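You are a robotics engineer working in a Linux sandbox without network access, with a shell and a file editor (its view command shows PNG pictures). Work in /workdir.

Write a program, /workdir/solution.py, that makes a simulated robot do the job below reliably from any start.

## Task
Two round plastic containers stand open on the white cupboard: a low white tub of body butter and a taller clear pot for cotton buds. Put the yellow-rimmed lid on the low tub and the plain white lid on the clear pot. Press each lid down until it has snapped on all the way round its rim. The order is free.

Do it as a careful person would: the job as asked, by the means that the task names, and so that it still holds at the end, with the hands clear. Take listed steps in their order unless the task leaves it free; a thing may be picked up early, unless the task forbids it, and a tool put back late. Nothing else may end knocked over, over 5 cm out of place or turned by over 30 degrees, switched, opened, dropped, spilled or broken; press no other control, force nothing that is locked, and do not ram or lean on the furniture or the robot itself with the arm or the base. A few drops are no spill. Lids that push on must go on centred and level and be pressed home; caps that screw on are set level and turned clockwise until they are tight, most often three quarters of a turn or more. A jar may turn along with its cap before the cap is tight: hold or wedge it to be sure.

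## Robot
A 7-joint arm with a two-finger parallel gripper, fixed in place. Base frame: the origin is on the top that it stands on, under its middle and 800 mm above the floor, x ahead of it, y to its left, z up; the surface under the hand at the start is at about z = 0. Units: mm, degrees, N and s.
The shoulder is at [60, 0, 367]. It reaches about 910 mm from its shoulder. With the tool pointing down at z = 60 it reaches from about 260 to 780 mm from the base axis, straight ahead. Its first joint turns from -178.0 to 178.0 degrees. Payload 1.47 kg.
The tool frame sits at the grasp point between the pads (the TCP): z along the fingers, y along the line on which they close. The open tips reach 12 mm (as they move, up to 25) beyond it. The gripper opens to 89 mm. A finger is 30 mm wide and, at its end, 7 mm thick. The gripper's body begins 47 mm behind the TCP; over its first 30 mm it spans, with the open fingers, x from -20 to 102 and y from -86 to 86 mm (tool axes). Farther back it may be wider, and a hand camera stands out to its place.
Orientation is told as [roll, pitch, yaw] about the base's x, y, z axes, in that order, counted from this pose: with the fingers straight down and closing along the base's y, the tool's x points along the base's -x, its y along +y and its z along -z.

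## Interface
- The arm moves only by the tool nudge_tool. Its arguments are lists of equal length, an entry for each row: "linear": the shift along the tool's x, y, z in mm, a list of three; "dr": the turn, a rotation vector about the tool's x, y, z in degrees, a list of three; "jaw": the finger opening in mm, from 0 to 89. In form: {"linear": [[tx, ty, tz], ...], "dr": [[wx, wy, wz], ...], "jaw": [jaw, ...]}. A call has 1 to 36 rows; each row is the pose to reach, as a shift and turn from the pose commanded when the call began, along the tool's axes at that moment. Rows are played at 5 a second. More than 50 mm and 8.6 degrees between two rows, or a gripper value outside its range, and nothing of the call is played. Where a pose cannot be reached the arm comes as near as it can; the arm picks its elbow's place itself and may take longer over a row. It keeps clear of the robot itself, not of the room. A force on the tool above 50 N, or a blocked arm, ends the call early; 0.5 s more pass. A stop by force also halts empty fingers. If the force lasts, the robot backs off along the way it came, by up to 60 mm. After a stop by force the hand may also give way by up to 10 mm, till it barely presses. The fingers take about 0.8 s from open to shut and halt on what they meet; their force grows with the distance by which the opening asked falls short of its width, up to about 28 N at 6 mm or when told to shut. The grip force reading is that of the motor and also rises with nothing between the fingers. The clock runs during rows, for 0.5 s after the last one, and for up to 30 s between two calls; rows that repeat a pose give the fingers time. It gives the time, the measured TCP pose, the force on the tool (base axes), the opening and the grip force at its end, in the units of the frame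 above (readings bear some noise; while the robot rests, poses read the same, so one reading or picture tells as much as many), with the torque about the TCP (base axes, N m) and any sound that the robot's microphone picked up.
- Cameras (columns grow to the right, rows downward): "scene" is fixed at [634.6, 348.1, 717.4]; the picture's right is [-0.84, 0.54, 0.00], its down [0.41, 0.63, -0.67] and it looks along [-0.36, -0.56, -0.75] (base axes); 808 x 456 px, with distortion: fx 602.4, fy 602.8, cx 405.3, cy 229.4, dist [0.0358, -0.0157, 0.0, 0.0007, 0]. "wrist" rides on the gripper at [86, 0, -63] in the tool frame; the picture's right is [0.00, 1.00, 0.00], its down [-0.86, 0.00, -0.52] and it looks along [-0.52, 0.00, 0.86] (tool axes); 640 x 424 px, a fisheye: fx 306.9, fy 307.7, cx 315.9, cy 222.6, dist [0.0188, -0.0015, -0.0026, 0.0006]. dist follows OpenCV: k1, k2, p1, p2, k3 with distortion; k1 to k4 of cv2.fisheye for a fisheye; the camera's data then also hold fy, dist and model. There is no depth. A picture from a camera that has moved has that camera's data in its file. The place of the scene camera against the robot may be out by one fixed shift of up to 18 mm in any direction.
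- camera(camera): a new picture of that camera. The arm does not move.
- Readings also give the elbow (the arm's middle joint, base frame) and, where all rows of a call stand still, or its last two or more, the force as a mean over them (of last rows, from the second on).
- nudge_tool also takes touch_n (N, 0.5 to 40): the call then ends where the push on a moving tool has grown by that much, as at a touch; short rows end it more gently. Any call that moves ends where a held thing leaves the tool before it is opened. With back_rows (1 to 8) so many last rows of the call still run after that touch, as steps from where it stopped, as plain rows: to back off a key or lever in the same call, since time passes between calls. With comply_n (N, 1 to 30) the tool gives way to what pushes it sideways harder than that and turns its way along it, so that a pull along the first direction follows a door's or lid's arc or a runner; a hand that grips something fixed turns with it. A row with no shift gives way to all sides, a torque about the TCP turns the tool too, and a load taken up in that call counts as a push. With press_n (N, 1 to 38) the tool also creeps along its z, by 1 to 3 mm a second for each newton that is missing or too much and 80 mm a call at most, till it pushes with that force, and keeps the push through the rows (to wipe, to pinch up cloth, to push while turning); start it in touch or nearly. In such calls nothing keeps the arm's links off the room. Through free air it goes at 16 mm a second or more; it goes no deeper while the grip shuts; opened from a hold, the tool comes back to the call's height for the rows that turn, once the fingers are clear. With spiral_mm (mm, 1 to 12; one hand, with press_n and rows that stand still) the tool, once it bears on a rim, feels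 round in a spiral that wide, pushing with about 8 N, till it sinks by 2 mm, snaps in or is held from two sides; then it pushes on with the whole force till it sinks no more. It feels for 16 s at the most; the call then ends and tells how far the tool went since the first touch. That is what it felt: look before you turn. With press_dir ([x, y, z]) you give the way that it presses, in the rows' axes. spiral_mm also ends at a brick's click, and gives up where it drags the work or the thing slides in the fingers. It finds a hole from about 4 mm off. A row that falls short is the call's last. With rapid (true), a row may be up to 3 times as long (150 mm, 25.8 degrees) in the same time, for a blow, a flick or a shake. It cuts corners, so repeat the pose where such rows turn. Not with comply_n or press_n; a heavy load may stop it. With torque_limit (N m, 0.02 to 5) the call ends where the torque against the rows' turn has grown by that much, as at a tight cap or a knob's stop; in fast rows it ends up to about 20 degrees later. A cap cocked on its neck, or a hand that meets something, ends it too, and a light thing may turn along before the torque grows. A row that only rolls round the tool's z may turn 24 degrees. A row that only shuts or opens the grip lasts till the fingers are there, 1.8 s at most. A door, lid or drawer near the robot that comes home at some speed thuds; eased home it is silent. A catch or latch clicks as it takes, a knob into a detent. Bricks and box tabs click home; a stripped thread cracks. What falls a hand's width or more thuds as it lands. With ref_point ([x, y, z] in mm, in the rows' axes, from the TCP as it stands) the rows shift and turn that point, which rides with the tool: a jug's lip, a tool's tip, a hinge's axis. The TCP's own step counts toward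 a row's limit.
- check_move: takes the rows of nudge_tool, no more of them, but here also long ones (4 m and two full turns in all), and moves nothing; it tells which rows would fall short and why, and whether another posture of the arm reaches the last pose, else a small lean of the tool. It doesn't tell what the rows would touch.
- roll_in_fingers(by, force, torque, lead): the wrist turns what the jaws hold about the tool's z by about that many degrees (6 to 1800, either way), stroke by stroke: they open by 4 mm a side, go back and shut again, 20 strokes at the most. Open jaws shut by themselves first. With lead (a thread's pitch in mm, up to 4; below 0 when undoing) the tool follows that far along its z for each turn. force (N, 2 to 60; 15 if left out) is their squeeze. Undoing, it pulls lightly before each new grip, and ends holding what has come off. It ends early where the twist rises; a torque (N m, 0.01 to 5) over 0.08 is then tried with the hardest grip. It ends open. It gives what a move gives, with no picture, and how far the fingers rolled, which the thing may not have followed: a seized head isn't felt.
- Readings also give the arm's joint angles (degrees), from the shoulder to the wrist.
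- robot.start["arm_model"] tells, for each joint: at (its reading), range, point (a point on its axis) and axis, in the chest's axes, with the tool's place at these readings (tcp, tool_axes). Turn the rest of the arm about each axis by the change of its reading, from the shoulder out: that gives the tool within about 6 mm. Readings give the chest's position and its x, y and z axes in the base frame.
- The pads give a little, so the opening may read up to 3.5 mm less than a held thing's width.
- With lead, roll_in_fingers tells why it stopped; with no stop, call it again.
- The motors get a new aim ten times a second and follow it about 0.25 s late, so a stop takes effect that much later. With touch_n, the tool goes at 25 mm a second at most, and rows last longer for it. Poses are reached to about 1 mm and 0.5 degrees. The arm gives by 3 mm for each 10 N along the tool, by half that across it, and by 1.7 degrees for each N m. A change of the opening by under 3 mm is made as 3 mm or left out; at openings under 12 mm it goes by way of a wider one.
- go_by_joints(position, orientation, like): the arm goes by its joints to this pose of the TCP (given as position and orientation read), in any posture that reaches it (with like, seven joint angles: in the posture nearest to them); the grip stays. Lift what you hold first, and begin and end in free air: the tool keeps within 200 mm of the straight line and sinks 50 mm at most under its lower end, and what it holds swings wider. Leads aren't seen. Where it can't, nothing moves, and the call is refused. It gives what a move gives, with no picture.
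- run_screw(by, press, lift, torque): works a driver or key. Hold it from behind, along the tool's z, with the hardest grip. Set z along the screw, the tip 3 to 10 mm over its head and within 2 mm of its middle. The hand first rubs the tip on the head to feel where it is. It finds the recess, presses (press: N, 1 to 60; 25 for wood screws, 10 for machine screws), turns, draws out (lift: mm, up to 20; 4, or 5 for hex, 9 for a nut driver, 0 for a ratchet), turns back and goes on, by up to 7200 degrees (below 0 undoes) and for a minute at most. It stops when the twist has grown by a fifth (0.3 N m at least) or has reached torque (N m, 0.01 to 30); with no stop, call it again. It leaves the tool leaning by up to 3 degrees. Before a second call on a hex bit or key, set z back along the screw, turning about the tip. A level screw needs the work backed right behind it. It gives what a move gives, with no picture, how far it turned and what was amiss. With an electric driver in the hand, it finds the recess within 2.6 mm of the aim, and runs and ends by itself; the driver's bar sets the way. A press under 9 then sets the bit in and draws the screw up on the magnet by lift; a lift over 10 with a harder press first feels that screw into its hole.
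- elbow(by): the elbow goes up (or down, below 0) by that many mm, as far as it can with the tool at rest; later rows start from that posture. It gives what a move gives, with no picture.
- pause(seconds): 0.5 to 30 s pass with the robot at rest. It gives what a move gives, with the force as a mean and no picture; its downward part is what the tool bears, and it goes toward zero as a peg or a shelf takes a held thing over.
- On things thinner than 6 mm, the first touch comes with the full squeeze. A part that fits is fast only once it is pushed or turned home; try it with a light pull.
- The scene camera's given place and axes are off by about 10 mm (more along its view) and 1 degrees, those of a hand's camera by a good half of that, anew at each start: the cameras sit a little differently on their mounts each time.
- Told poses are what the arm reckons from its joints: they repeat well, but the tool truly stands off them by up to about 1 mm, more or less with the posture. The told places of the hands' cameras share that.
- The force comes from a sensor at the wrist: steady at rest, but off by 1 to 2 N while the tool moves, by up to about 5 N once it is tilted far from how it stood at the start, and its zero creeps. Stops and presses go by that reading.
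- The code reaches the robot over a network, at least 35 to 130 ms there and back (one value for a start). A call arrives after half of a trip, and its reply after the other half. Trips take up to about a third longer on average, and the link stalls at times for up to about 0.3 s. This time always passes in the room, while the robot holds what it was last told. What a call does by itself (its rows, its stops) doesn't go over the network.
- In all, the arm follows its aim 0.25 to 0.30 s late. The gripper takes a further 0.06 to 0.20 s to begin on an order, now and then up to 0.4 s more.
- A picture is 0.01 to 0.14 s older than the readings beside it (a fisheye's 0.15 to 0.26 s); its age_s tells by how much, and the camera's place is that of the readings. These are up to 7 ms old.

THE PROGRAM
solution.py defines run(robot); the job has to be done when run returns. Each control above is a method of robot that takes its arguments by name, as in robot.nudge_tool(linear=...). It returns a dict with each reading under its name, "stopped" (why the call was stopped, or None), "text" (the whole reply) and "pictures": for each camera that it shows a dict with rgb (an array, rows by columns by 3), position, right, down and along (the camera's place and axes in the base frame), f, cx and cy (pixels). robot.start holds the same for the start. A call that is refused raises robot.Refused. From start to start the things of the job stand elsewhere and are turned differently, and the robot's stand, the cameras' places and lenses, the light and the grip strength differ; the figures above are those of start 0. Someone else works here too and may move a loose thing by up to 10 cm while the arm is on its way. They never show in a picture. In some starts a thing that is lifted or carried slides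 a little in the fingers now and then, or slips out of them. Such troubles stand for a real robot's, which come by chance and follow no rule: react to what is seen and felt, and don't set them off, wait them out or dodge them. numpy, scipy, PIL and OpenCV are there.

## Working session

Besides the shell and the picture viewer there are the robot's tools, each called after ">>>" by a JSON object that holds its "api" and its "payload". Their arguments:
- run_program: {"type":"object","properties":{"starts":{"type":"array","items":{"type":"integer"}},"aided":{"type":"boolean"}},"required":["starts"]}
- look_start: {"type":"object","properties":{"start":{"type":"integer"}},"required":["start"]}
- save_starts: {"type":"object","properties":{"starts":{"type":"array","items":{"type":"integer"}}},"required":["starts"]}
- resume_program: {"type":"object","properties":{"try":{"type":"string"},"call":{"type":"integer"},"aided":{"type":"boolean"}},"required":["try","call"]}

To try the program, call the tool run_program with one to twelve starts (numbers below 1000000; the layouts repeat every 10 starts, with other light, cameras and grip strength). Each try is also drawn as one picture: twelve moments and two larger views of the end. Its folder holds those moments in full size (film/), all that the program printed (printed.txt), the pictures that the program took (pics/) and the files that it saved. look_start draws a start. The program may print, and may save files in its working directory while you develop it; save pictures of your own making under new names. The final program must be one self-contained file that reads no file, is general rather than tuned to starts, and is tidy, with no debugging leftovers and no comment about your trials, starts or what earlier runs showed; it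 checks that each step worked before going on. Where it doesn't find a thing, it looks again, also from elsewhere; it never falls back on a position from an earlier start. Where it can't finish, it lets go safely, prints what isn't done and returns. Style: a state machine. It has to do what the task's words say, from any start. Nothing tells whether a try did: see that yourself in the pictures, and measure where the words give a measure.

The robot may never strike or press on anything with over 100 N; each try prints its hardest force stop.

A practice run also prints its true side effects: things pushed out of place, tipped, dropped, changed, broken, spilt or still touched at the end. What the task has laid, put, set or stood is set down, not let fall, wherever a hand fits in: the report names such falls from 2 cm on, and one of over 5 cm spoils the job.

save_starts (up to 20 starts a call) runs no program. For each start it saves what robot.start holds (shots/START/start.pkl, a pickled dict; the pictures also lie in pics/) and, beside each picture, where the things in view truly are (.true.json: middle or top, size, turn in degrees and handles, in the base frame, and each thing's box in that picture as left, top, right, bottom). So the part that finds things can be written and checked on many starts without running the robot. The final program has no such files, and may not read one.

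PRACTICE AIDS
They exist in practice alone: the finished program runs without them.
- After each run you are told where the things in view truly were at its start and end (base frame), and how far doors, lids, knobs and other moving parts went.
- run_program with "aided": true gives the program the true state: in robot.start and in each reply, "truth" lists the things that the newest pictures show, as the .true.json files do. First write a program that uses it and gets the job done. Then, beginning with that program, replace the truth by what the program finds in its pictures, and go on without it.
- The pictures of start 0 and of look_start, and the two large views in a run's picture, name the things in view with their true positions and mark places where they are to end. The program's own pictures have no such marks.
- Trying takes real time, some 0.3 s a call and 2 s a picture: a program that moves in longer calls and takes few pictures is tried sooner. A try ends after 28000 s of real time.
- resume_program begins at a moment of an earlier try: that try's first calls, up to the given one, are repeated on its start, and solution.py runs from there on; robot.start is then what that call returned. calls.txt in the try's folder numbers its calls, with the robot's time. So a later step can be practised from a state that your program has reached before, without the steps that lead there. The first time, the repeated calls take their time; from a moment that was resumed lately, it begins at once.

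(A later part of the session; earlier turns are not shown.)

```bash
    """The wall behind the cupboard, or None: the long edge where white gives way to brown."""
    away = np.arange(-60.0, 560.0, 4.0)
    along = np.arange(-400.0, 401.0, 20.0)
    gaps = (2, 4, 8, 14)

    def edge_at(angle):
        points = near - away[:, None, None] * heading(angle) + along[:, None] * heading(angle + 90)
        length = np.zeros(len(away))
        for shot in shots:
            pixels = shot.project(points)
            warmth, seen = sample(shot.warmth, pixels), sample(shot.clear, pixels) > 0.99
            for gap in gaps:
                both = np.roll(seen, -gap, 0) & np.roll(seen, gap, 0)
                rise = np.roll(warmth, -gap, 0) - np.roll(warmth, gap, 0)
                length += (np.clip((rise - 0.28) / 0.12, 0, 1) * both).sum(1) * 20.0 / len(gaps)
        length[:max(gaps)] = length[-max(gaps):] = 0
        return length.max() / len(shots), angle, away[length.argmax()]

    rough = max(map(edge_at, np.arange(0.0, 360.0, 3.0)))[1]
    length, angle, distance = max(map(edge_at, rough + np.arange(-3.0, 3.1, 0.5)))
    return Wall(angle, near - distance * heading(angle)) if length > 90 else None


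def edges_near(shot, thing, reach):
    """For the outline's points in view: the pixel, normal, weight and offset of the nearest edge."""
    points, along, look = thing.outline(shot.origin)
    pixels, ahead, outside = (shot.project(thing.placed(p)) for p in (points, points + 0.1 * along, points * [1.01, 1.01, 1]))
    sideways = (ahead - pixels) / np.linalg.norm(ahead - pixels, axis=1, keepdims=True)
    normal = sideways @ [[0, 1], [-1, 0]]
    normal *= np.sign((normal * (outside - pixels)).sum(1, keepdims=True))
    run = np.arange(-reach - 1.0, reach + 1.1, 0.5)
    lines = pixels[:, None] + run[:, None] * normal[:, None]
    profile = np.stack([sum(sample(image, lines + k * sideways[:, None]) for k in (-1.5, 0, 1.5)) / 3
                        for image in (shot.light, shot.warmth)], -1)
    change = profile[:, 2:] - profile[:, :-2]
    slope = np.where(look.any(1)[:, None], np.maximum((change * look[:, None]).sum(2), 0), np.linalg.norm(change, axis=2))
    left, middle, right = slope[:, :-2], slope[:, 1:-1], slope[:, 2:]
    peaks = middle * (middle >= left) * (middle > right)
    best = np.argmax(np.sqrt(peaks) * np.exp(-0.5 * (run[2:-2] / reach) ** 2), axis=1)
    a, b, c, strength = (v[np.arange(len(best)), best] for v in (left, middle, right, peaks))
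    offset = run[2:-2][best] + 0.25 * (a - c) / np.minimum(a - 2 * b + c, -1e-9) * (strength > 0)
    weight = strength**2 / (strength**2 + 0.02**2)
    seen = sample(shot.clear, lines[:, [0, len(run) // 2, -1]]).min(1) > 0.99
    return [v[seen] for v in (points, pixels + offset[:, None] * normal, normal, weight, offset)]


def support(shots, thing):
    """The share of the thing's outline in view that lies on an edge."""
    found = [edges_near(shot, thing, 2.5) for shot in shots]
    hits = np.concatenate([weight * (np.abs(offset) < 1.2) for *_, weight, offset in found])
    return hits.sum() / max(len(hits), 30 * len(shots))


def fit(shots, things, apply, spread, reaches):
    """Finds and applies the changes, each of about its `spread` at most, that lay outlines on edges."""
    change = np.zeros(len(spread))
    for reach in reaches:
        apply(change)
        matches = [(shot, thing, edges_near(shot, thing, reach)) for shot in shots for thing in things]

        def misfit(trial):
            apply(trial)
            parts = [((shot.project(thing.placed(points)) - pixels) * normal).sum(1) * weight
                     for shot, thing, (points, pixels, normal, weight, _) in matches]
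            return np.concatenate(parts + [0.3 * trial / spread])

        change = least_squares(misfit, change, loss='cauchy', f_scale=reach / 4, max_nfev=8).x
    apply(change)
    return change


def locate(shots, thing, reaches=(5, 3, 2, 1.5)):
    """Refines the place of a thing at its known height, and gives its support."""
    centre = thing.centre

    def apply(change):
        thing.centre = centre + [*change, 0.0]

    fit(shots, [thing], apply, np.full(2, 10.0), reaches)
    return support(shots, thing)


def locate_freely(shots, thing):
    """Refines the place, height and tilt of a thing, and gives its support."""
    centre, axes = thing.centre, thing.axes

    def apply(change):
        thing.centre, thing.axes = centre + change[:3], turned([*change[3:], 0.0]) @ axes

    fit(shots, [thing], apply, np.full(5, 6.0), (8, 5, 3, 2, 1.5))
    return support(shots, thing)


def calibrate(shots, things, reaches=(3, 2, 1.5)):
    """Refines the hand camera's seat on its mount together with the places of the things."""
    mount_error = shots[0].mount_error
    centres, mount = [thing.centre for thing in things], mount_error.copy()

    def apply(change):
        mount_error[:] = mount + change[:6]
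        for thing, centre, shift in zip(things, centres, change[6:].reshape(-1, 2)):
            thing.centre = centre + [*shift, 0.0]

    fit(shots, things, apply, np.array([4.0] * 3 + [0.6] * 3 + [10.0] * 2 * len(things)), reaches)


def ring_score(shots, grid, radius):
    """For each point of a level grid: how well the edges round it form a circle of this radius."""
    step = grid[1, 0, 0] - grid[0, 0, 0]
    run = np.arange(-round(radius / step) - 4, round(radius / step) + 5) * step
    offset = run[:, None] + 1j * run
    ring = np.exp(-0.5 * ((np.abs(offset) - radius) / step) ** 2)
    ring /= ring.sum()
    edges, views = 0.0, 0.0
    for shot in shots:
        pixels = shot.project(grid)
        seen = cv2.erode((sample(shot.clear, pixels) > 0.99).astype(np.float32), np.ones((3, 3), np.uint8))
        slopes = [dx + 1j * dy for dx, dy in (np.gradient(sample(image, pixels)) for image in (shot.light, shot.warmth))]
        edges = edges + seen * sum(s**2 for s in slopes) / (sum(np.abs(s)**2 for s in slopes) + 0.025**2)
        views = views + seen
    total = fftconvolve(edges, ring * np.exp(-2j * np.angle(offset)), 'same').real
    return total / np.maximum(fftconvolve(views, ring, 'same'), 0.5 * len(shots))


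def search(shots, thing, around, heights, taken):
    """Looks for a thing at these heights, away from the places `taken`. Tells whether it is there."""
    grid = plane(around, 360, 2.0, 0.0)
    circles = (thing.foot, thing.shoulder) if thing.height > 20 else (thing.shoulder,)
    found = []
    for z in heights:
        score = sum(ring_score(shots, grid + (z + up) * UP, radius) for radius, up, _ in circles)
        for place in taken:
            score[np.linalg.norm(grid - place * FLAT, axis=2) < 55] = -1
        for _ in range(4):
            place = grid.reshape(-1, 3)[score.argmax()]
            score[np.linalg.norm(grid - place, axis=2) < 12] = -1
            thing.centre, thing.axes = place + z * UP, np.eye(3)
            found.append((locate(shots, thing, (4, 2, 1.5)), thing.centre))
    best, centre = max(found, key=lambda entry: entry[0])
    thing.centre = centre if best > thing.proof else None
    return thing.centre is not None


# ---------------------------------------------------------------- moving

class Hindered(Exception):
    """A move did not go as planned."""


class Hand:
    """The arm and its gripper, driven in the base frame."""

    def __init__(self, robot):
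        self.robot = robot
        self.jaw = OPEN
        self.mount_error = np.zeros(6)
        self.heard_snap = False
        self.note(robot.start)

    def note(self, reply):
        self.position = np.array(reply['position'], float)
        self.axes = Rotation.from_euler('xyz', reply['orientation'], degrees=True).as_matrix() @ TOOL_DOWN
        self.width = reply['width']
        self.wrist_roll = reply['joint angles'][-1]
        self.stopped = reply.get('stopped')
        self.heard_snap |= 'snap' in str(reply.get('heard'))

    @property
    def pose(self):
        return self.position, self.axes

    def play(self, poses, **options):
        """Goes through these poses. Tells whether it came to their end without a stop."""
        for first in range(0, len(poses), 36):
            rows = poses[first:first + 36]
            self.note(self.robot.nudge_tool(linear=[(self.axes.T @ (p - self.position)).tolist() for p, _ in rows],
                                            dr=[turn_between(self.axes, a).tolist() for _, a in rows],
                                            jaw=[self.jaw] * len(rows), **options))
            if self.stopped:
                return False
        return True

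    def follow(self, poses, **options):
        """Goes through poses in free air and comes to rest."""
        if not self.play(poses + poses[-1:] * 2, **options):
            raise Hindered(self.stopped)

    def descend(self, position, axes):
        self.follow(glide(self.pose, (position, axes), 5.0), touch_n=GUARD_N)
        if np.linalg.norm(self.position - position) > 4.0:
            raise Hindered('the place is out of reach')

    def feel_down(self, distance, step=0.8):
        """Sinks slowly. Tells whether it touched something on the way."""
        return not self.play(glide(self.pose, (self.position - distance * UP, self.axes), step), touch_n=2.5)

    def rise(self, distance):
        self.follow(glide(self.pose, (self.position + distance * UP, self.axes), 15.0))

    def set_jaw(self, opening):
        self.jaw = opening
        self.play([self.pose])

    def push_down(self, force):
        self.play([self.pose] * 8, press_n=force, press_dir=(self.axes.T @ -UP).tolist())

    def raise_elbow(self, position, facing):
        """Goes to a pose by the joints, so as to work on with the elbow up and the wrist unwound."""
        orientation = Rotation.from_matrix(tool_axes(facing) @ TOOL_DOWN).as_euler('xyz', degrees=True)
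        like = [azimuth(position), -10, 0, 135, 0, 55, float(wrap(azimuth(position) - facing))]
        self.note(self.robot.go_by_joints(position=position.tolist(), orientation=orientation.tolist(), like=like))

    def look(self, margin=12):
        """A shot of the hand camera, with the fingers left out."""
        shot = Shot(self.robot.camera(camera='wrist')['pictures']['wrist'], self.mount_error)
        for side in (-1, 1):
            shot = shot.without(self.position + finger_corners(self.width + 3.0, side) @ self.axes.T, margin)
        return shot


# ---------------------------------------------------------------- the job

class Job:
    """A state machine: each state is a method that gives the name of the next state."""

    def __init__(self, robot):
        self.robot = robot
        self.hand = Hand(robot)
        self.pairs = make_pairs()
        self.waiting = list(self.pairs)
        self.pair = None
        self.begun = {}
        self.wall = None
        self.middle = None   # of the work area
        self.ahead = None    # the facing from which the hand turns to either side
        self.facing = None
        self.views = []      # the shots of the last survey
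        self.spots = []      # places known to be on the cupboard's top
        self.grip = None     # the held lid's shift, roll and pitch in the tool's axes
        self.misses = 0

    def run(self):
        state = 'orient'
        while state != 'report':
            self.begun[state] = self.begun.get(state, 0) + 1
            if self.begun[state] > PATIENCE.get(state, math.inf):
                state = 'give_up'
            try:
                state = getattr(self, state)()
            except (Hindered, self.robot.Refused) as trouble:
                print(f'Hindered in step {state}: {trouble}')
                state = 'report' if self.pair is None else 'recover'
        self.report()

    # ------------------------------------------------------------ states

    def orient(self):
        """Finds the yellow lid and the wall, and brings the arm into its working posture."""
        hand = self.hand
        shots = [Shot(picture) for picture in self.robot.start['pictures'].values()]
        for _ in range(4):
            self.middle = spot_yellow_ring(shots)
            self.wall = None if self.middle is None else find_wall(shots, self.middle)
            if self.wall:
                break
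            hand.follow(glide(hand.pose, (hand.position, hand.axes @ turned(-math.copysign(90, hand.wrist_roll) * UP)), 30))
            shots = [hand.look(), Shot(self.robot.camera(camera='scene')['pictures']['scene'])]
        else:
            print('The yellow-rimmed lid on the cupboard was not found.')
            return 'report'
        self.ahead = azimuth(self.middle) + np.clip(wrap(self.wall.angle - azimuth(self.middle)), -120, 120)
        hand.raise_elbow(*self.viewpoint(*SURVEY_VIEWS[0]))
        return 'next_lid'

    def next_lid(self):
        self.begun, self.misses = {}, 0
        self.pair = self.waiting.pop(0) if self.waiting else None
        return 'survey' if self.pair else 'report'

    def survey(self):
        """Finds all things afresh, from several places, and from further ones if one is missing."""
        self.views = []
        for views in (SURVEY_VIEWS, FURTHER_VIEWS):
            for view in views:
                position, facing = self.viewpoint(*view)
                self.travel(position, tool_axes(facing))
                self.views.append(self.look_past_lid())
                if not self.spots:
                    self.wall = find_wall(self.views, self.middle) or self.wall
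            if self.find_things():
                if self.grip is not None:
                    return 'aim'
                return 'inspect' if self.lid_is_on_top() else 'pick'
        return 'survey' if self.begun['survey'] < 2 else 'give_up'

    def pick(self):
        """Grips the lid across its rim and lifts it."""
        hand, lid = self.hand, self.pair.lid
        lean = max(self.wall.lean_needed(lid.centre), self.wall.lean_needed(self.pair.box.centre))
        facing = self.roomiest(lambda f: [self.gripping_pose(lid.centre, f, lean)], self.things_but(lid))
        position, axes = self.gripping_pose(lid.centre, facing, lean)
        self.travel(position * FLAT + TRAVEL_Z * UP, axes)
        shots = [hand.look()]
        if locate(shots, lid) < lid.proof:
            return 'survey'
        hand.descend(*self.gripping_pose(lid.centre + 22.0 * UP, facing, lean))
        shots.append(hand.look())
        if locate(shots[-1:], lid) < lid.proof:
            return 'survey'
        if self.views and not self.lid_is_on_top():
            calibrate(self.views + shots, self.things_but())
            locate(shots[-1:], lid)
        self.views = []
        hand.descend(*self.gripping_pose(lid.centre, facing, lean))
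        hand.set_jaw(HOLD)
        if abs(hand.width - 2 * lid.radius) > 5.0:
            raise Hindered('the lid is not between the fingers')
        self.grip = np.array([*(lid.centre - hand.position) @ hand.axes, 0.0, lean])
        self.pair.snapped = hand.heard_snap = False
        self.misses = 0
        hand.rise(12.0)
        return 'aim'

    def aim(self):
        """Carries the lid over its container, and measures both from close by."""
        hand, lid, box = self.hand, self.pair.lid, self.pair.box
        self.facing = self.roomiest(lambda f: [self.hook_pose(f, out, -self.pair.depth, tilt)
                                               for out, tilt in ((self.run_up(), HOOK_TILT), (0.0, 0.0))],
                                    self.things_but(lid, box))
        position, axes = self.hook_pose(self.facing, 0.0, 0.0, 0.0)
        self.travel(position * FLAT + TRAVEL_Z * UP, axes)
        for close in (False, True):
            if close:
                hand.descend(*self.hook_pose(self.facing, 0.0, 28.0 + self.tips_below_lid(), 0.0))
            shot = hand.look(margin=1)
            if not self.see_held_lid(shot) or abs(self.grip[0]) > 12.0 or not -12.0 < self.grip[4] < 25.0:
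                return 'put_down'
            if locate([shot.without(lid.hull())], box) < box.proof:
                return 'survey'
        return 'seat'

    def seat(self):
        """Hooks the tilted lid's low side over the rim, draws it snug, swings it level and lowers it."""
        hand, pair = self.hand, self.pair
        out, low = self.run_up(), -pair.hook_depth
        hand.descend(*self.hook_pose(self.facing, out, 8.0 + self.tips_below_lid(), HOOK_TILT))
        beside, snug = (self.hook_pose(self.facing, o, low, HOOK_TILT) for o in (out, -2.0))
        swing = [self.hook_pose(self.facing, -2.0 - 1.5 * s, low, HOOK_TILT * (1 - s)) for s in np.linspace(0, 1, 9)[1:]]
        hooked = hand.play(glide(hand.pose, beside, 1.8) + glide(beside, snug, 1.5), touch_n=GUARD_N)
        level = hooked and hand.play(swing, touch_n=GUARD_N)
        landed = hooked and (not level or hand.feel_down(pair.depth - pair.hook_depth + 5.0))
        if landed and (hand.heard_snap or self.see_held_lid(hand.look(margin=1)) and self.lid_lies_home()):
            return 'release'
        hand.rise(30.0)
        self.misses += 1
        return 'aim' if self.misses < 3 else 'put_down'

    def release(self):
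        self.place_held_lid()
        self.let_go()
        return 'inspect'

    def inspect(self):
        """Checks from above that the lid lies level on its container, before and after pressing."""
        hand, pair = self.hand, self.pair
        position, axes = self.pressing_pose(pair.lid.centre)
        self.travel(position * FLAT + TRAVEL_Z * UP, axes)
        shots = [hand.look()]
        hand.descend(position + 35.0 * UP, axes)
        shots.append(hand.look())
        if locate_freely(shots, pair.lid) < pair.lid.proof or not self.lid_is_on_top():
            return 'survey'
        pair.box.centre = pair.lid.centre * FLAT
        pair.snapped |= hand.heard_snap
        if not (pair.snapped or self.lid_lies_home()):
            return 'pick'
        pair.done = pair.snapped and 'press' in self.begun and self.lid_lies_home()
        return 'withdraw' if pair.done else 'press'

    def press(self):
        """Presses the lid's middle until it snaps, then its rim all the way round."""
        hand, pair = self.hand, self.pair
        middle = pair.lid.centre
        hand.set_jaw(SHUT)
        for offset in [np.zeros(3), *(18.0 * heading(self.facing + np.arange(0.0, 360.0, 90.0)))]:
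            position, axes = self.pressing_pose(middle + offset, self.facing)
            hand.descend(position + 5.0 * UP, axes)
            if not hand.feel_down(12.0, step=1.2):
                raise Hindered('the lid is not under the fingers')
            for force in pair.forces:
                hand.push_down(force)
                if hand.heard_snap:
                    break
            hand.rise(0.6 * force + 10.0)
        hand.rise(20.0)
        hand.set_jaw(OPEN)
        return 'inspect'

    def withdraw(self):
        self.hand.rise(TRAVEL_Z - self.hand.position[2])
        self.hand.heard_snap = False
        return 'next_lid'

    def put_down(self):
        """Sets the held lid on a free part of the top, to take it anew."""
        self.set_lid_aside()
        return 'survey'

    def recover(self):
        """Gets clear after a hindrance, and sees whether the lid is still held."""
        self.hand.rise(25.0)
        if not self.holding():
            self.let_go()
        return 'survey'

    def give_up(self):
        """Leaves this lid safely and turns to the next."""
        try:
            if self.holding():
                self.set_lid_aside()
            self.let_go()
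            return self.withdraw()
        except (Hindered, self.robot.Refused) as trouble:
            print(f'The arm could not get clear: {trouble}')
            return 'report'

    def report(self):
        for pair in self.pairs:
            print(f"{'Done' if pair.done else 'Not done'}: {pair.lid.name} snapped on {pair.box.name}.")

    # ------------------------------------------------------------ finding things

    def viewpoint(self, along, out, turn):
        """The position and facing for one view of a survey."""
        normal, sideways = heading(self.wall.angle), heading(self.wall.angle - 90)
        outwards = sideways if sideways @ self.middle > 0 else -sideways
        position = self.middle + (out - self.wall.distance(self.middle)) * normal + along * outwards
        return position + SURVEY_Z * UP, self.ahead + turn

    def look_past_lid(self):
        shot = self.hand.look()
        if self.grip is None:
            return shot
        self.place_held_lid()
        return shot.without(self.pair.lid.hull(), margin=25)

    def find_things(self):
        """Finds the things in the survey's shots. Tells whether the lid and container in hand are known."""
        shots, yellow = self.views, self.pairs[0].lid
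        if not self.spots:
            yellow.centre = spot_yellow_ring(shots)
            if yellow.centre is None:
                return False
            calibrate(shots, [yellow], (12, 8, 5, 3, 2))
        taken = []
        for pair in self.pairs:
            if pair is self.pair and self.grip is not None:
                continue
            if search(shots, pair.lid, self.middle, (0.0, pair.seat_z), taken):
                taken.append(pair.lid.centre)
                shots = [shot.without(pair.lid.hull()) for shot in shots]
        for pair in self.pairs:
            if self.lid_is_on_top(pair):
                pair.box.centre = pair.lid.centre * FLAT
            elif search(shots, pair.box, self.middle, (0.0,), taken):
                taken.append(pair.box.centre)
        if taken and not self.spots:
            calibrate(self.views, self.things_but())
            self.wall = find_wall(self.views, self.middle) or self.wall
            self.spots = [thing.centre for thing in self.things_but()]
        return self.pair.lid.centre is not None and self.pair.box.centre is not None

    def things_but(self, *left_out):
        things = [thing for pair in self.pairs for thing in (pair.lid, pair.box)]
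        return [thing for thing in things if thing.centre is not None and thing not in left_out]

    def lid_is_on_top(self, pair=None):
        pair = pair or self.pair
        held = pair is self.pair and self.grip is not None
        return not held and pair.lid.centre is not None and pair.lid.centre[2] > pair.box.height / 2

    def lid_lies_home(self):
        """Whether the lid is level, with its skirt down over the container's rim."""
        lid = self.pair.lid
        return lid.tilt < 2.5 and -3.5 < lid.centre[2] - self.pair.seat_z < 0.45 * self.pair.depth

    # ------------------------------------------------------------ the held lid

    def holding(self):
        return self.grip is not None and self.hand.width > 2 * self.pair.lid.radius - 6.0

    def place_held_lid(self):
        position, axes = self.hand.pose
        self.pair.lid.centre = position + axes @ self.grip[:3]
        self.pair.lid.axes = axes @ turned([*self.grip[3:], 0.0]) @ TOOL_DOWN

    def see_held_lid(self, shot):
        """Measures how the lid sits in the fingers, also after it has slid. Tells whether it is seen."""
        if not self.holding():
            raise Hindered('the lid has left the fingers')
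        lid, known, found = self.pair.lid, self.grip, []
        for pitch, x, z in itertools.product((0, -12, 12), (0, -7, 7), (0, -7, 6, -14, -21)):
            guess = known + [x, 0, z, 0, pitch]

            def apply(change):
                self.grip = guess + change
                self.place_held_lid()

            fit([shot], [lid], apply, np.array([6.0, 1.5, 6.0, 0.5, 8.0]), (10, 6, 3, 2, 1.5))
            found.append((support([shot], lid), self.grip))
            if found[-1][0] > 0.75:
                break
        best, grip = max(found, key=lambda entry: entry[0])
        self.grip = grip if best > 0.55 else known
        self.place_held_lid()
        return best > 0.55

    def tips_below_lid(self):
        return max(0.0, tip_reach(self.hand.width) - self.grip[2] + FINGER_HALF_WIDTH * abs(math.radians(self.grip[4])))

    def run_up(self):
        """How far outside the rim the hook comes down: fingertips that stand out must pass beside it."""
        tight = self.pair.lid.radius - self.pair.box.radius < 3.0
        return 27.0 if tight and self.tips_below_lid() > 1.0 else 3.0

    def holding_pose(self, centre, facing, tilt):
        """The tool's pose that has the held lid at this place, its side `facing` lowered by `tilt`."""
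        axes = tool_axes(facing, tilt) @ turned([*self.grip[3:], 0.0]).T
        return centre - axes @ self.grip[:3], axes

    def hook_pose(self, facing, out, up, tilt):
        """The tool's pose that has the low side of the lid's skirt this far outside and over the rim."""
        pair = self.pair
        hook = pair.box.centre + (pair.bore + out) * heading(facing) + (pair.box.height + up) * UP
        return self.holding_pose(hook - pair.bore * tool_axes(facing, tilt)[:, 0], facing, tilt)

    def let_go(self):
        self.hand.set_jaw(OPEN)
        self.grip = None

    def set_lid_aside(self):
        others = self.things_but(self.pair.lid)
        spots = self.spots + [(a + b) / 2 for a, b in itertools.combinations(self.spots, 2)]
        spot = max(spots, key=lambda s: min([70.0, self.wall.distance(s) - 40.0] + [t.gap(s[None]) for t in others]))
        position, axes = self.holding_pose(spot, self.roomiest(lambda f: [self.holding_pose(spot, f, 0.0)], others), 0.0)
        self.travel(position * FLAT + TRAVEL_Z * UP, axes)
        self.hand.play(glide(self.hand.pose, (position + (12.0 + self.tips_below_lid()) * UP, axes), 5.0), touch_n=GUARD_N)
        if not self.hand.stopped:
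            self.hand.feel_down(40.0, step=1.2)
        self.let_go()

    # ------------------------------------------------------------ keeping clear

    @staticmethod
    def gripping_pose(centre, facing, lean):
        """The tool's pose in which the fingertips close just above the underside of a lid."""
        axes = tool_axes(facing, lean)
        return centre - (tip_reach(73.0) + 2.0 + FINGER_HALF_WIDTH * math.radians(lean)) * axes[:, 2], axes

    def pressing_pose(self, centre, facing=None):
        """The tool's pose in which the shut fingertips touch the top of a lid at this place."""
        lean = self.wall.lean_needed(self.pair.lid.centre - 18.0 * heading(self.wall.angle))

        def pose(facing):
            axes = tool_axes(facing, lean)
            tip = [FINGER_HALF_WIDTH * min(1.0, lean / 3.0), 0.0, tip_reach(SHUT)]
            return centre + self.pair.lid.height * UP - axes @ tip, axes

        if facing is None:
            facing = self.facing = self.roomiest(lambda f: [pose(f)], self.things_but(self.pair.lid, self.pair.box))
        return pose(facing)

    def roomiest(self, poses_for, others):
        """The facing whose poses keep best clear of the wall, of other things and of the wrist's stops."""
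        def merit(facing):
            poses = poses_for(facing)
            gaps = [self.wall.room(*pose) + 12.0 for pose in poses]
            gaps += [thing.gap(position + HAND_SKIN @ axes.T) for position, axes in poses for thing in others]
            wound = abs(facing - self.ahead + wrap(self.ahead - azimuth(poses[0][0])))
            return min(25.0, *gaps) - 0.02 * abs(facing - self.ahead) - max(0.0, wound - 125.0)

        return max(self.ahead + np.arange(-85.0, 86.0, 5.0), key=merit)

    def travel(self, position, axes):
        """Goes to a pose by way of the travel height, keeping off the wall."""
        hand = self.hand
        z = max(TRAVEL_Z, min(hand.position[2], position[2]))
        start, end = (hand.position * FLAT + z * UP, hand.axes), (position * FLAT + z * UP, axes)
        least = min(10.0, self.wall.room(*start), self.wall.room(*end))
        across = [(p + max(0.0, least - self.wall.room(p, a)) * heading(self.wall.angle), a) for p, a in glide(start, end, 25.0)]
        hand.follow(glide(hand.pose, start, 20.0) + across + glide(end, (position, axes), 25.0))


def run(robot):
    Job(robot).run()
E
cat > dev/shim.py <<'E'


# ---- development shim: logs every call ----
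import pickle as _pickle, sys as _sys, traceback as _tb
_run = run
np.set_printoptions(precision=1, suppress=True, linewidth=200)
_NAMES = ('lid', 'cotton bud pot cap', 'body butter jar', 'cotton bud pot')
class _Spy:
    def __init__(s, robot):
        s._r = robot; s.start = robot.start; s.Refused = robot.Refused; s.log = [('start', {}, robot.start, '')]
    def __getattr__(s, name):
        def call(**kw):
            f = _sys._getframe(1); who = []
            while f and f.f_code.co_name != 'run':
                if f.f_code.co_name not in ('w', 'play', 'follow'): who.append(f.f_code.co_name)
                f = f.f_back
            try:
                r = getattr(s._r, name)(**kw)
            except s.Refused as e:
                print('   .', name, 'REFUSED', str(e)[:200]); raise
            s.log.append((name, kw, {k: v for k, v in r.items()}, '<'.join(who)))
            if name == 'camera':
                print(f'   . #{len(s.log)-1} camera', ' '.join(f"{t['name'][-3:]}{[int(v) for v in t['centre']]}/{t['tilt']}" for t in r.get('truth') or [] if isinstance(t, dict) and t.get('name') in _NAMES))
            elif 'position' in r:
                print(f"   . #{len(s.log)-1} {(who or [''])[0][:9]:9s} t{r['time']:.0f}", r['position'], r['orientation'], 'F', [round(v, 1) for v in r.get('mean force', r['wrist_force'])], 'w', r['width'], ('STOP ' + r['stopped'][:60]) if r['stopped'] else '', r.get('heard') or '')
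            return r
        return call
_states = []
def _wrap_state(name):
    f = getattr(Job, name)
    def w(self):
        print('STATE', name); _states.append(name); return f(self)
    setattr(Job, name, w)
for _n in 'orient survey pick aim seat release inspect press put_down recover give_up'.split(): _wrap_state(_n)
def _wrap_fn(name, show, owner=None):
    f = getattr(owner, name) if owner else globals()[name]
    def w(*a, **k):
        r = f(*a, **k)
        if _sys._getframe(1).f_code.co_name != 'search': print('  ', name, show(r, *a))
        return r
    setattr(owner, name, w) if owner else globals().__setitem__(name, w)
_wrap_fn('locate', lambda r, shots, t, *a: f'{t.name[4:]} {t.centre} sup {r:.2f}')
_wrap_fn('locate_freely', lambda r, shots, t, *a: f'{t.name[4:]} {t.centre} tilt {t.tilt:.1f} sup {r:.2f}')
_wrap_fn('search', lambda r, shots, t, *a: f'{t.name[4:]} {t.centre} sup {support(shots, t) if r else 0:.2f}')
_wrap_fn('calibrate', lambda r, shots, *a: f'{np.round(shots[0].mount_error, 2).tolist()}')
_wrap_fn('see_held_lid', lambda r, j, shot: f'{r} grip {j.grip} at {j.pair.lid.centre} tilt {j.pair.lid.tilt:.1f} sup {support([shot], j.pair.lid):.2f}', Job)
_wrap_fn('roomiest', lambda r, j, pf, others: f'{r:.0f} wall {j.wall.angle:.1f} room {min(j.wall.room(*p) for p in pf(r)):.0f} things {min([999] + [t.gap(p + HAND_SKIN @ a.T) for p, a in pf(r) for t in others]):.0f}', Job)
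def run(robot):
    out = _sys.stdout; _sys.stdout = open('trace.txt', 'w')
    spy = _Spy(robot)
    try:
        _run(spy)
    except Exception:
        _tb.print_exc(file=_sys.stdout)
    finally:
        _pickle.dump(spy.log, open('log.pkl', 'wb'))
        _sys.stdout.close(); _sys.stdout = out
        print(' '.join(s[:4] for s in _states))
        print('\n'.join([l.rstrip()[:120] for l in open('trace.txt') if not l.startswith(('  ', 'STATE'))][-4:]))
E
cat > dev/offs.py <<'E'
import sys,pickle,glob,time; sys.path.insert(0,'/workdir/dev')
from main import *
np.set_printoptions(precision=1,suppress=True,linewidth=170)
N=('lid','body butter jar','cotton bud pot cap','cotton bud pot')
class R:
    Refused=KeyError
    def camera(s,camera): return s.r
for run in sorted(glob.glob('/workdir/runs/01[12]_*')):
    log=pickle.load(open(run+'/log.pkl','rb')); r=R(); r.start=log[0][2]; j=Job(r); tr={}
    j.middle=spot_yellow_ring([Shot(p) for p in r.start['pictures'].values()]); j.wall=find_wall([Shot(p) for p in r.start['pictures'].values()],j.middle)
    for name,kw,rep,who in log:
        for t in rep.get('truth') or []:
            if isinstance(t,dict): tr[t['name']]=t
        if name=='camera':
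            r.r=rep; j.views.append(j.hand.look())
            if len(j.views)==4: break
        else: j.hand.note(rep)
    j.pair=j.pairs[0]; t0=time.time(); ok=j.find_things()
    print(run[-8:],ok,'%.1fs'%(time.time()-t0),[ (t.centre-np.array(tr[n]['centre'])*FLAT).round(1).tolist()+[round(float(support(j.views,t)),2)] if t.centre is not None else None for n,t in zip(N,[t for p in j.pairs for t in (p.lid,p.box)])])
E
python3 dev/offs.py
```

```text
1_start6 True 2.3s [[-0.2, -0.8, 0.0, 0.98], [0.6, -1.4, 0.0, 0.58], [0.1, -0.8, 0.0, 0.9], [0.6, -1.7, 0.0, 0.56]]
2_start1 True 2.4s [[0.7, -0.4, 0.0, 0.94], [1.0, 0.2, 0.0, 0.6], [0.6, -0.1, 0.0, 0.89], [0.7, 0.0, 0.0, 0.81]]
_start10 True 2.1s [[-0.3, -1.7, 0.0, 0.99], [-0.4, -1.3, 0.0, 0.82], [-0.1, -1.4, 0.0, 0.9], [0.6, -2.1, 0.0, 0.65]]
_start13 True 2.5s [[0.7, -0.0, 0.0, 0.99], [0.8, 0.2, 0.0, 0.74], [0.7, 0.3, 0.0, 0.89], [1.9, -0.6, 0.0, 0.63]]
_start15 True 2.4s [[0.3, 0.9, 0.0, 0.95], [0.2, 0.4, 0.0, 0.63], [0.0, 1.1, 0.0, 0.87], [0.3, 1.1, 0.0, 0.84]]
_start17 True 2.3s [[0.8, 0.4, 0.0, 0.99], [0.7, 0.9, 0.0, 0.72], [0.8, 0.5, 0.0, 0.92], [0.7, 0.5, 0.0, 0.71]]
_start19 True 2.5s [[0.7, -0.9, 0.0, 0.98], [0.8, -0.6, 0.0, 0.76], [0.6, -0.4, 0.0, 0.88], [0.9, -0.3, 0.0, 0.86]]
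_start24 True 2.4s [[-1.1, -0.5, 0.0, 0.99], [-1.1, -0.7, 0.0, 0.71], [-1.0, -0.3, 0.0, 0.88], [-1.0, -0.7, 0.0, 0.86]]
_start32 True 2.6s [[0.5, -0.4, 0.0, 0.99], [0.6, 0.1, 0.0, 0.76], [0.3, -0.0, 0.0, 0.9], [0.6, -0.2, 0.0, 0.89]]
_start38 True 2.5s [[0.8, -0.0, 0.0, 0.99], [0.8, 0.1, 0.0, 0.74], [1.0, 0.2, 0.0, 0.91], [1.3, 0.1, 0.0, 0.91]]
```

```bash
cd /workdir; cat dev/main.py dev/shim.py > solution.py
```

```text
(no output)
```

>>> {"api": "run_program", "payload": {"starts": [0], "aided": true}}

```text
start 0: the program ran to its end; ended at 241 s after 127 calls; force stops 0; side effects: none; picture: runs/013_start0/film.png
truly, at the start (base frame, mm): body butter jar middle [288.0, -161.0, 25.0], turned 89.0 degrees; cotton bud pot middle [579.0, -121.0, 46.0], turned -78.0 degrees; cotton bud pot cap middle [400.0, 0.0, 6.0], turned -180.0 degrees; cotton bud middle [562.0, -106.0, 40.0], turned -132.0 degrees; cotton bud middle [556.0, -119.0, 40.0], turned -96.0 degrees; lid middle [400.0, -150.0, 5.0], turned -180.0 degrees; cotton bud middle [574.0, -99.0, 40.0], turned -168.0 degrees; cotton bud middle [559.0, -133.0, 40.0], turned -60.0 degrees; cotton bud middle [588.0, -100.0, 40.0], turned 156.0 degrees; cotton bud middle [570.0, -142.0, 40.0], turned -24.0 degrees; cotton bud middle [599.0, -109.0, 40.0], turned 120.0 degrees; cotton bud middle [584.0, -143.0, 40.0], turned 12.0 degrees; cotton bud middle [602.0, -123.0, 40.0], turned 84.0 degrees; cotton bud middle [596.0, -136.0, 40.0], turned 48.0 degrees
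truly, at the end (base frame, mm): body butter jar middle [294.0, -166.0, 25.0], turned 89.0 degrees; cotton bud pot middle [580.0, -124.0, 46.0], turned -78.0 degrees; cotton bud pot cap middle [580.0, -124.0, 88.0], turned 179.0 degrees; cotton bud middle [564.0, -108.0, 40.0], turned -132.0 degrees; cotton bud middle [561.0, -136.0, 40.0], turned -59.0 degrees; cotton bud middle [578.0, -101.0, 39.0], turned -168.0 degrees; cotton bud middle [589.0, -103.0, 40.0], turned 156.0 degrees; cotton bud middle [599.0, -112.0, 40.0], turned 120.0 degrees; cotton bud middle [597.0, -139.0, 40.0], turned 48.0 degrees; lid middle [294.0, -167.0, 49.0], turned -125.0 degrees; oil warmer switch middle [874.0, -48.0, -10.0], turned to -12.0 degrees (shut -12.0, open 12.0); oil warmer plug middle [900.0, -288.0, 65.0], turned -180.0 degrees; oil warmer middle [910.0, -104.0, -30.0], turned -180.0 degrees; oil warmer cord middle [903.0, -249.0, -25.0]; warming cup middle [897.0, 86.0, -20.0], turned 60.0 degrees
truly, parts that move: left cupboard door turns from 0 (shut) to 108 (open) degrees: 0 at the start, 0 to 0 on the way, 0 at the end; oil warmer switch turns from -12 (shut) to 12 (open) degrees: -12 at the start, -12 to -12 on the way, -12 at the end
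orie surv pick aim seat rele insp pres insp surv pick surv pick aim seat rele insp pres insp
Done: the yellow-rimmed lid snapped on the low tub.
Done: the white lid snapped on the clear pot.
```

```bash
cd /workdir; cut -c1-170 runs/013_start0/trace.txt | sed 's/^   \. //' | head -150
```

```text
STATE orient
#1 raise_elb t6 [305.0, 29.5, 290.1] [0.0, 0.2, -61.0] F [0.2, -0.4, 0.1] w 88.8  
STATE survey
#2 travel    t8 [305.7, 29.0, 290.1] [0.3, -0.2, -61.1] F [0.1, -0.0, 0.3] w 88.8  
#3 camera jar[288, -161, 25]/0 pot[579, -121, 46]/0 cap[400, 0, 6]/0 lid[400, -150, 5]/0
#4 travel    t11 [513.7, 32.5, 288.7] [-0.4, -0.3, -120.9] F [0.1, -0.1, 0.2] w 88.8  
#5 camera jar[288, -161, 25]/0 pot[579, -121, 46]/0 cap[400, 0, 6]/0 lid[400, -150, 5]/0
#6 travel    t14 [507.8, -64.9, 290.6] [0.1, -0.2, -60.9] F [-0.2, 0.2, 0.1] w 88.8  
#7 camera jar[288, -161, 25]/0 pot[579, -121, 46]/0 cap[400, 0, 6]/0 lid[400, -150, 5]/0
#8 travel    t18 [318.1, -65.8, 289.5] [-0.1, 0.3, -121.1] F [-0.4, 0.1, 0.1] w 88.8  
#9 camera jar[288, -161, 25]/0 pot[579, -121, 46]/0 cap[400, 0, 6]/0 lid[400, -150, 5]/0
   calibrate [1.57, -2.97, -0.62, 0.73, 0.17, -0.16]
   search yellow-rimmed lid [ 400.6 -150.6    0. ] sup 0.99
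   search white lid [400.7  -0.3   0. ] sup 0.92
   search low tub [ 288.5 -161.4    0. ] sup 0.82
   search clear pot [ 580.3 -121.8    0. ] sup 0.63
   calibrate [1.42, -2.74, -0.72, 0.76, 0.17, -0.15]
STATE pick
   roomiest 34 wall 90.0 room 51 things 29
#10 travel    t24 [400.2, -151.6, 169.7] [0.2, -0.1, -146.0] F [0.2, -0.1, -0.0] w 88.8  
#11 camera jar[288, -161, 25]/0 pot[579, -121, 46]/0 lid[400, -150, 5]/0 cap[400, 0, 6]/0
   locate yellow-rimmed lid [ 400.8 -150.7    0. ] sup 0.97
#12 descend   t31 [400.7, -150.2, 42.5] [0.2, -0.1, -146.0] F [-0.1, -0.1, 0.2] w 88.8  
#13 camera jar[288, -161, 25]/0 pot[579, -121, 46]/0 lid[400, -150, 5]/0 cap[400, 0, 6]/0
   locate yellow-rimmed lid [ 401. -151.    0.] sup 0.83
   calibrate [0.65, -2.58, -0.7, 0.79, 0.28, -0.11]
   locate yellow-rimmed lid [ 400.6 -150.6    0. ] sup 0.83
#14 descend   t33 [400.7, -150.6, 19.6] [0.2, -0.1, -146.0] F [0.2, 0.1, -0.0] w 88.8  
#15 set_jaw   t35 [400.6, -150.6, 19.6] [-0.2, 0.0, -145.9] F [0.1, 0.1, 0.1] w 70.3  
#16 rise      t36 [400.4, -150.0, 31.7] [-0.2, 0.0, -145.9] F [-0.1, -0.0, 0.2] w 70.3  
STATE aim
   roomiest 89 wall 90.0 room 43 things 84
#17 travel    t40 [288.4, -162.0, 170.0] [0.0, 0.0, -91.3] F [-0.1, 0.0, -0.1] w 70.3  
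#18 camera jar[288, -161, 25]/0 pot[579, -121, 46]/0 lid[288, -160, 155]/0 cap[400, 0, 6]/0
   see_held_lid True grip [ 0.4  0.5 19.8 -0.3 -0.1] at [ 288.9 -161.6  150.2] tilt 0.3 sup 0.75
   locate low tub [ 288.9 -161.7    0. ] sup 0.62
#19 descend   t44 [288.1, -162.0, 96.8] [-0.1, 0.1, -90.7] F [0.0, -0.1, -0.1] w 70.3  
#20 camera jar[288, -161, 25]/0 pot[579, -121, 46]/0 lid[288, -161, 82]/0 cap[400, 0, 6]/0
   see_held_lid True grip [ 0.6  0.5 19.6 -0.3 -0.1] at [ 288.6 -161.4   77.2] tilt 0.2 sup 0.77
   locate low tub [ 288.8 -161.1    0. ] sup 0.66
STATE seat
#21 descend   t46 [289.3, -153.9, 83.1] [-0.5, -11.9, -90.9] F [-0.1, 0.0, 0.1] w 70.3  
#22 seat      t49 [288.0, -159.4, 72.5] [-0.5, -11.9, -91.0] F [0.4, 0.1, 0.0] w 70.3  
#23 seat      t51 [288.3, -164.4, 65.8] [-0.2, 0.5, -90.9] F [0.2, 0.2, 0.4] w 70.3  
#24 feel_down t53 [288.2, -165.3, 64.5] [-0.2, 0.4, -90.9] F [-0.4, 0.1, -0.2] w 70.3 STOP stopped in row 4: the force on the tool changed by as much a 
#25 camera jar[288, -163, 25]/0 pot[579, -121, 46]/0 lid[288, -163, 50]/0 cap[400, 0, 6]/0
   see_held_lid True grip [ 0.7  0.2 19.7 -0.3 -0. ] at [ 288.3 -164.4   44.8] tilt 0.4 sup 0.77
STATE release
#26 set_jaw   t54 [288.2, -165.3, 64.4] [-0.2, 0.4, -90.9] F [-0.3, 0.0, 0.1] w 88.8  
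STATE inspect
   roomiest 89 wall 90.0 room 40 things 113
#27 travel    t57 [288.2, -163.7, 169.9] [0.0, 0.0, -91.2] F [-0.0, 0.0, -0.1] w 88.8  
#28 camera jar[288, -163, 25]/0 pot[579, -121, 46]/0 lid[288, -163, 49]/0 cap[400, 0, 6]/0
#29 descend   t60 [288.6, -164.1, 114.5] [0.0, 0.0, -91.2] F [-0.1, -0.2, 0.3] w 88.8  
#30 camera jar[288, -163, 25]/0 pot[579, -121, 46]/0 lid[288, -163, 49]/0 cap[400, 0, 6]/0
   locate_freely yellow-rimmed lid [ 288.4 -163.1   46.1] tilt 1.2 sup 0.95
STATE press
#31 set_jaw   t62 [288.7, -164.2, 114.5] [0.0, 0.0, -91.2] F [-0.2, -0.1, 0.4] w 0.0  
#32 descend   t64 [288.5, -162.9, 85.7] [0.0, 0.0, -90.7] F [-0.0, -0.1, 0.5] w 0.0  
#33 feel_down t67 [288.8, -163.6, 78.7] [0.0, -0.1, -90.7] F [0.1, -0.1, 1.4] w 0.0 STOP stopped in row 8: the force on the tool changed by as much a snap
#34 push_down t69 [290.0, -164.7, 78.5] [0.1, -0.2, -90.6] F [-2.2, 1.9, 18.1] w 0.0  
#35 rise      t70 [287.8, -163.7, 97.0] [0.0, 0.0, -90.7] F [-0.1, -0.2, 0.1] w 0.0  
#36 descend   t72 [288.8, -145.0, 85.3] [0.0, -0.1, -91.2] F [0.1, -0.3, -0.0] w 0.0  
#37 feel_down t74 [289.3, -145.2, 78.9] [0.0, -0.1, -91.2] F [0.9, -0.4, 0.8] w 0.0 STOP stopped in row 8: the force on the tool changed by as much a 
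#38 push_down t77 [291.7, -146.4, 78.6] [0.3, -0.4, -91.1] F [-0.7, 0.1, 16.4] w 0.0  
#39 rise      t78 [289.7, -145.1, 96.9] [0.0, -0.1, -91.2] F [-0.3, -0.4, 0.2] w 0.0  
#40 descend   t80 [270.0, -163.0, 85.9] [0.0, -0.1, -91.2] F [0.1, -0.1, -0.0] w 0.0  
#41 feel_down t82 [270.4, -162.7, 79.0] [0.0, -0.1, -91.2] F [0.4, 0.2, 1.3] w 0.0 STOP stopped in row 8: the force on the tool changed by as much a 
#42 push_down t85 [270.7, -163.5, 78.4] [0.0, -0.1, -91.2] F [-1.5, 0.8, 16.5] w 0.0  
#43 rise      t86 [270.2, -162.6, 98.9] [0.0, -0.1, -91.2] F [-0.3, -0.3, 0.1] w 0.0  
#44 descend   t88 [287.8, -181.3, 85.6] [0.0, -0.2, -90.8] F [0.0, -0.5, -0.1] w 0.0  
#45 feel_down t90 [288.3, -181.1, 78.9] [0.0, -0.2, -90.7] F [0.2, -0.7, 0.7] w 0.0 STOP stopped in row 8: the force on the tool changed by as much a 
#46 push_down t93 [289.3, -181.6, 78.6] [0.0, -0.2, -90.7] F [-2.5, 1.4, 18.2] w 0.0  
#47 rise      t94 [288.3, -181.2, 97.1] [0.0, -0.2, -90.7] F [0.2, -0.4, -0.1] w 0.0  
#48 descend   t96 [306.0, -163.5, 86.5] [0.2, 0.3, -90.7] F [-0.1, -0.3, 0.1] w 0.0  
#49 feel_down t99 [306.1, -163.3, 79.0] [0.2, 0.2, -90.8] F [-0.2, -0.3, 0.3] w 0.0 STOP stopped in row 8: the force on the tool changed by as much a 
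#50 push_down t101 [309.0, -165.5, 78.3] [0.2, -0.1, -91.1] F [-1.3, 1.0, 18.2] w 0.0  
#51 rise      t102 [305.8, -163.4, 95.5] [0.0, 0.2, -91.1] F [0.0, -0.1, 0.2] w 0.0  
#52 rise      t104 [306.1, -163.2, 115.6] [0.0, 0.2, -91.1] F [-0.2, -0.2, 0.1] w 0.0  
#53 set_jaw   t105 [306.1, -163.2, 115.5] [0.0, 0.2, -91.1] F [-0.1, -0.4, -0.1] w 88.4  
STATE inspect
   roomiest 89 wall 90.0 room 41 things 112
#54 travel    t107 [289.0, -163.2, 170.5] [0.1, 0.1, -91.0] F [-0.1, -0.3, 0.2] w 88.4  
#55 camera jar[294, -166, 25]/0 pot[579, -121, 46]/0 lid[294, -167, 49]/0 cap[400, 0, 6]/0
#56 descend   t110 [288.0, -163.3, 115.3] [0.1, 0.1, -91.0] F [0.2, -0.5, -0.1] w 88.4  
#57 camera jar[294, -166, 25]/0 pot[579, -121, 46]/0 lid[294, -167, 49]/0 cap[400, 0, 6]/0
   locate_freely yellow-rimmed lid [ 295.3 -166.    46.1] tilt 1.0 sup 0.95
#58 rise      t112 [287.8, -162.9, 170.2] [0.1, 0.1, -91.0] F [-0.2, -0.2, 0.1] w 88.4  
STATE survey
#59 travel    t117 [318.2, 56.0, 289.4] [-0.1, -0.1, -61.1] F [-0.3, -0.4, 0.4] w 88.4  
#60 camera jar[294, -166, 25]/0 pot[579, -121, 46]/0 cap[400, 0, 6]/0 lid[294, -167, 49]/0
#61 travel    t120 [507.7, 57.0, 290.2] [-0.2, -0.2, -120.6] F [-0.1, -0.1, -0.3] w 88.4  
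#62 camera jar[294, -166, 25]/0 pot[579, -121, 46]/0 cap[400, 0, 6]/0 lid[294, -167, 49]/0
#63 travel    t124 [507.7, -54.5, 289.4] [0.2, 0.1, -61.3] F [-0.3, -0.5, 0.2] w 88.4  
#64 camera jar[294, -166, 25]/0 pot[579, -121, 46]/0 cap[400, 0, 6]/0 lid[294, -167, 49]/0
#65 travel    t128 [317.9, -53.8, 290.1] [-0.1, 0.1, -120.8] F [-0.2, -0.5, -0.1] w 88.4  
#66 camera jar[294, -166, 25]/0 pot[579, -121, 46]/0 lid[294, -167, 49]/0 cap[400, 0, 6]/0
   search yellow-rimmed lid [ 295.1 -166.8   44.8] sup 0.99
   search white lid [400.7  -0.    0. ] sup 0.93
   search clear pot [ 580.4 -121.7    0. ] sup 0.61
STATE pick
   roomiest 94 wall 90.0 room 204 things 101
#67 travel    t133 [401.0, -1.0, 169.3] [-0.1, -0.3, -86.1] F [0.0, -0.5, 0.1] w 88.4  
#68 camera jar[294, -166, 25]/0 pot[579, -121, 46]/0 cap[400, 0, 6]/0 lid[294, -167, 49]/0
   locate white lid [401.   -0.1   0. ] sup 0.88
#69 descend   t139 [401.4, 0.4, 42.3] [0.2, 0.1, -86.1] F [-0.1, -0.3, 0.3] w 88.4  
#70 camera jar[294, -166, 25]/0 pot[579, -121, 46]/0 cap[400, 0, 6]/0 lid[294, -167, 49]/0
   locate white lid [400.7  -0.3   0. ] sup 0.62
STATE survey
#71 travel    t143 [317.8, 55.3, 290.2] [-0.1, -0.2, -60.8] F [-0.4, -0.4, -0.2] w 88.4  
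#72 camera jar[294, -166, 25]/0 pot[579, -121, 46]/0 cap[400, 0, 6]/0 lid[294, -167, 49]/0
#73 travel    t147 [508.7, 56.0, 290.0] [-0.3, 0.1, -121.0] F [0.0, -0.3, 0.0] w 88.4  
#74 camera jar[294, -166, 25]/0 pot[579, -121, 46]/0 cap[400, 0, 6]/0 lid[294, -167, 49]/0
#75 travel    t150 [507.5, -53.5, 289.3] [0.1, 0.0, -61.1] F [-0.1, -0.3, -0.4] w 88.4  
#76 camera jar[294, -166, 25]/0 pot[579, -121, 46]/0 cap[400, 0, 6]/0 lid[294, -167, 49]/0
#77 travel    t154 [318.5, -54.2, 289.9] [0.1, 0.1, -121.0] F [-0.0, -0.1, 0.0] w 88.4  
#78 camera jar[294, -166, 25]/0 pot[579, -121, 46]/0 lid[294, -167, 49]/0 cap[400, 0, 6]/0
   search yellow-rimmed lid [ 294.8 -166.9   44.8] sup 0.99
   search white lid [400.5  -0.2   0. ] sup 0.92
   search clear pot [ 580.4 -121.9    0. ] sup 0.60
STATE pick
   roomiest 94 wall 90.0 room 204 things 101
#79 travel    t159 [400.1, -0.6, 169.9] [0.1, 0.0, -86.0] F [0.4, -0.4, -0.3] w 88.4  
#80 camera jar[294, -166, 25]/0 pot[579, -121, 46]/0 cap[400, 0, 6]/0 lid[294, -167, 49]/0
   locate white lid [400.9  -0.2   0. ] sup 0.87
#81 descend   t165 [400.8, -0.7, 42.3] [0.1, 0.1, -86.0] F [0.4, 0.0, -0.1] w 88.4  
#82 camera jar[294, -166, 25]/0 pot[579, -121, 46]/0 cap[400, 0, 6]/0 lid[294, -167, 49]/0
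   locate white lid [400.8  -0.3   0. ] sup 0.73
   calibrate [0.43, -2.93, -0.67, 0.79, 0.25, -0.06]
   locate white lid [400.5   0.2   0. ] sup 0.79
#83 descend   t168 [400.5, 0.3, 19.9] [-0.2, -0.3, -86.0] F [0.2, -0.5, -0.1] w 88.4  
#84 set_jaw   t169 [400.1, 0.3, 20.1] [-0.3, -0.3, -86.0] F [0.3, -0.4, 0.1] w 73.5  
#85 rise      t170 [399.8, -0.8, 31.5] [-0.3, -0.3, -86.0] F [-0.2, -0.2, -0.3] w 73.5  
STATE aim
   roomiest 94 wall 90.0 room 82 things 165
#86 travel    t175 [579.6, -121.4, 170.0] [0.0, 0.0, -86.0] F [0.2, -0.0, -0.2] w 73.5  
#87 camera jar[294, -166, 25]/0 pot[579, -121, 46]/0 cap[579, -121, 155]/0 lid[294, -167, 49]/0
   see_held_lid True grip [ 0.1 -0.4 19.7 -0.3  0. ] at [ 579.2 -121.3  150.3] tilt 0.3 sup 0.85
   locate clear pot [ 578.1 -120.5    0. ] sup 0.84
#88 descend   t177 [578.7, -120.2, 139.1] [-0.1, 0.1, -86.0] F [-0.1, 0.1, -0.5] w 73.5  
#89 camera jar[294, -166, 25]/0 pot[579, -121, 46]/0 cap[578, -120, 124]/0 lid[294, -167, 49]/0
   see_held_lid True grip [ 0.2  0.1 19.6 -0.5 -0.2] at [ 578.8 -120.   119.5] tilt 0.4 sup 0.85
   locate clear pot [ 579.2 -121.2    0. ] sup 0.90
STATE seat
#90 descend   t179 [578.7, -113.6, 125.5] [-0.6, -11.9, -86.0] F [-0.1, -0.3, -0.2] w 73.5  
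#91 seat      t182 [579.0, -119.2, 113.3] [-0.6, -11.8, -86.1] F [0.1, -0.1, -0.6] w 73.5  
#92 seat      t184 [579.4, -123.8, 105.7] [-0.4, 0.1, -85.8] F [-0.3, -0.1, -0.3] w 73.5  
#93 feel_down t186 [579.7, -124.0, 103.5] [-0.4, 0.1, -85.8] F [-0.2, 0.4, 0.4] w 73.5 STOP stopped in row 6: the force on the tool changed by as much a 
#94 camera jar[294, -166, 25]/0 pot[579, -124, 46]/0 cap[579, -124, 89]/0 lid[294, -167, 49]/0
   see_held_lid True grip [-0.1 -0.1 19.5 -0.4 -0.1] at [ 579.5 -124.1   84. ] tilt 0.0 sup 0.85
```

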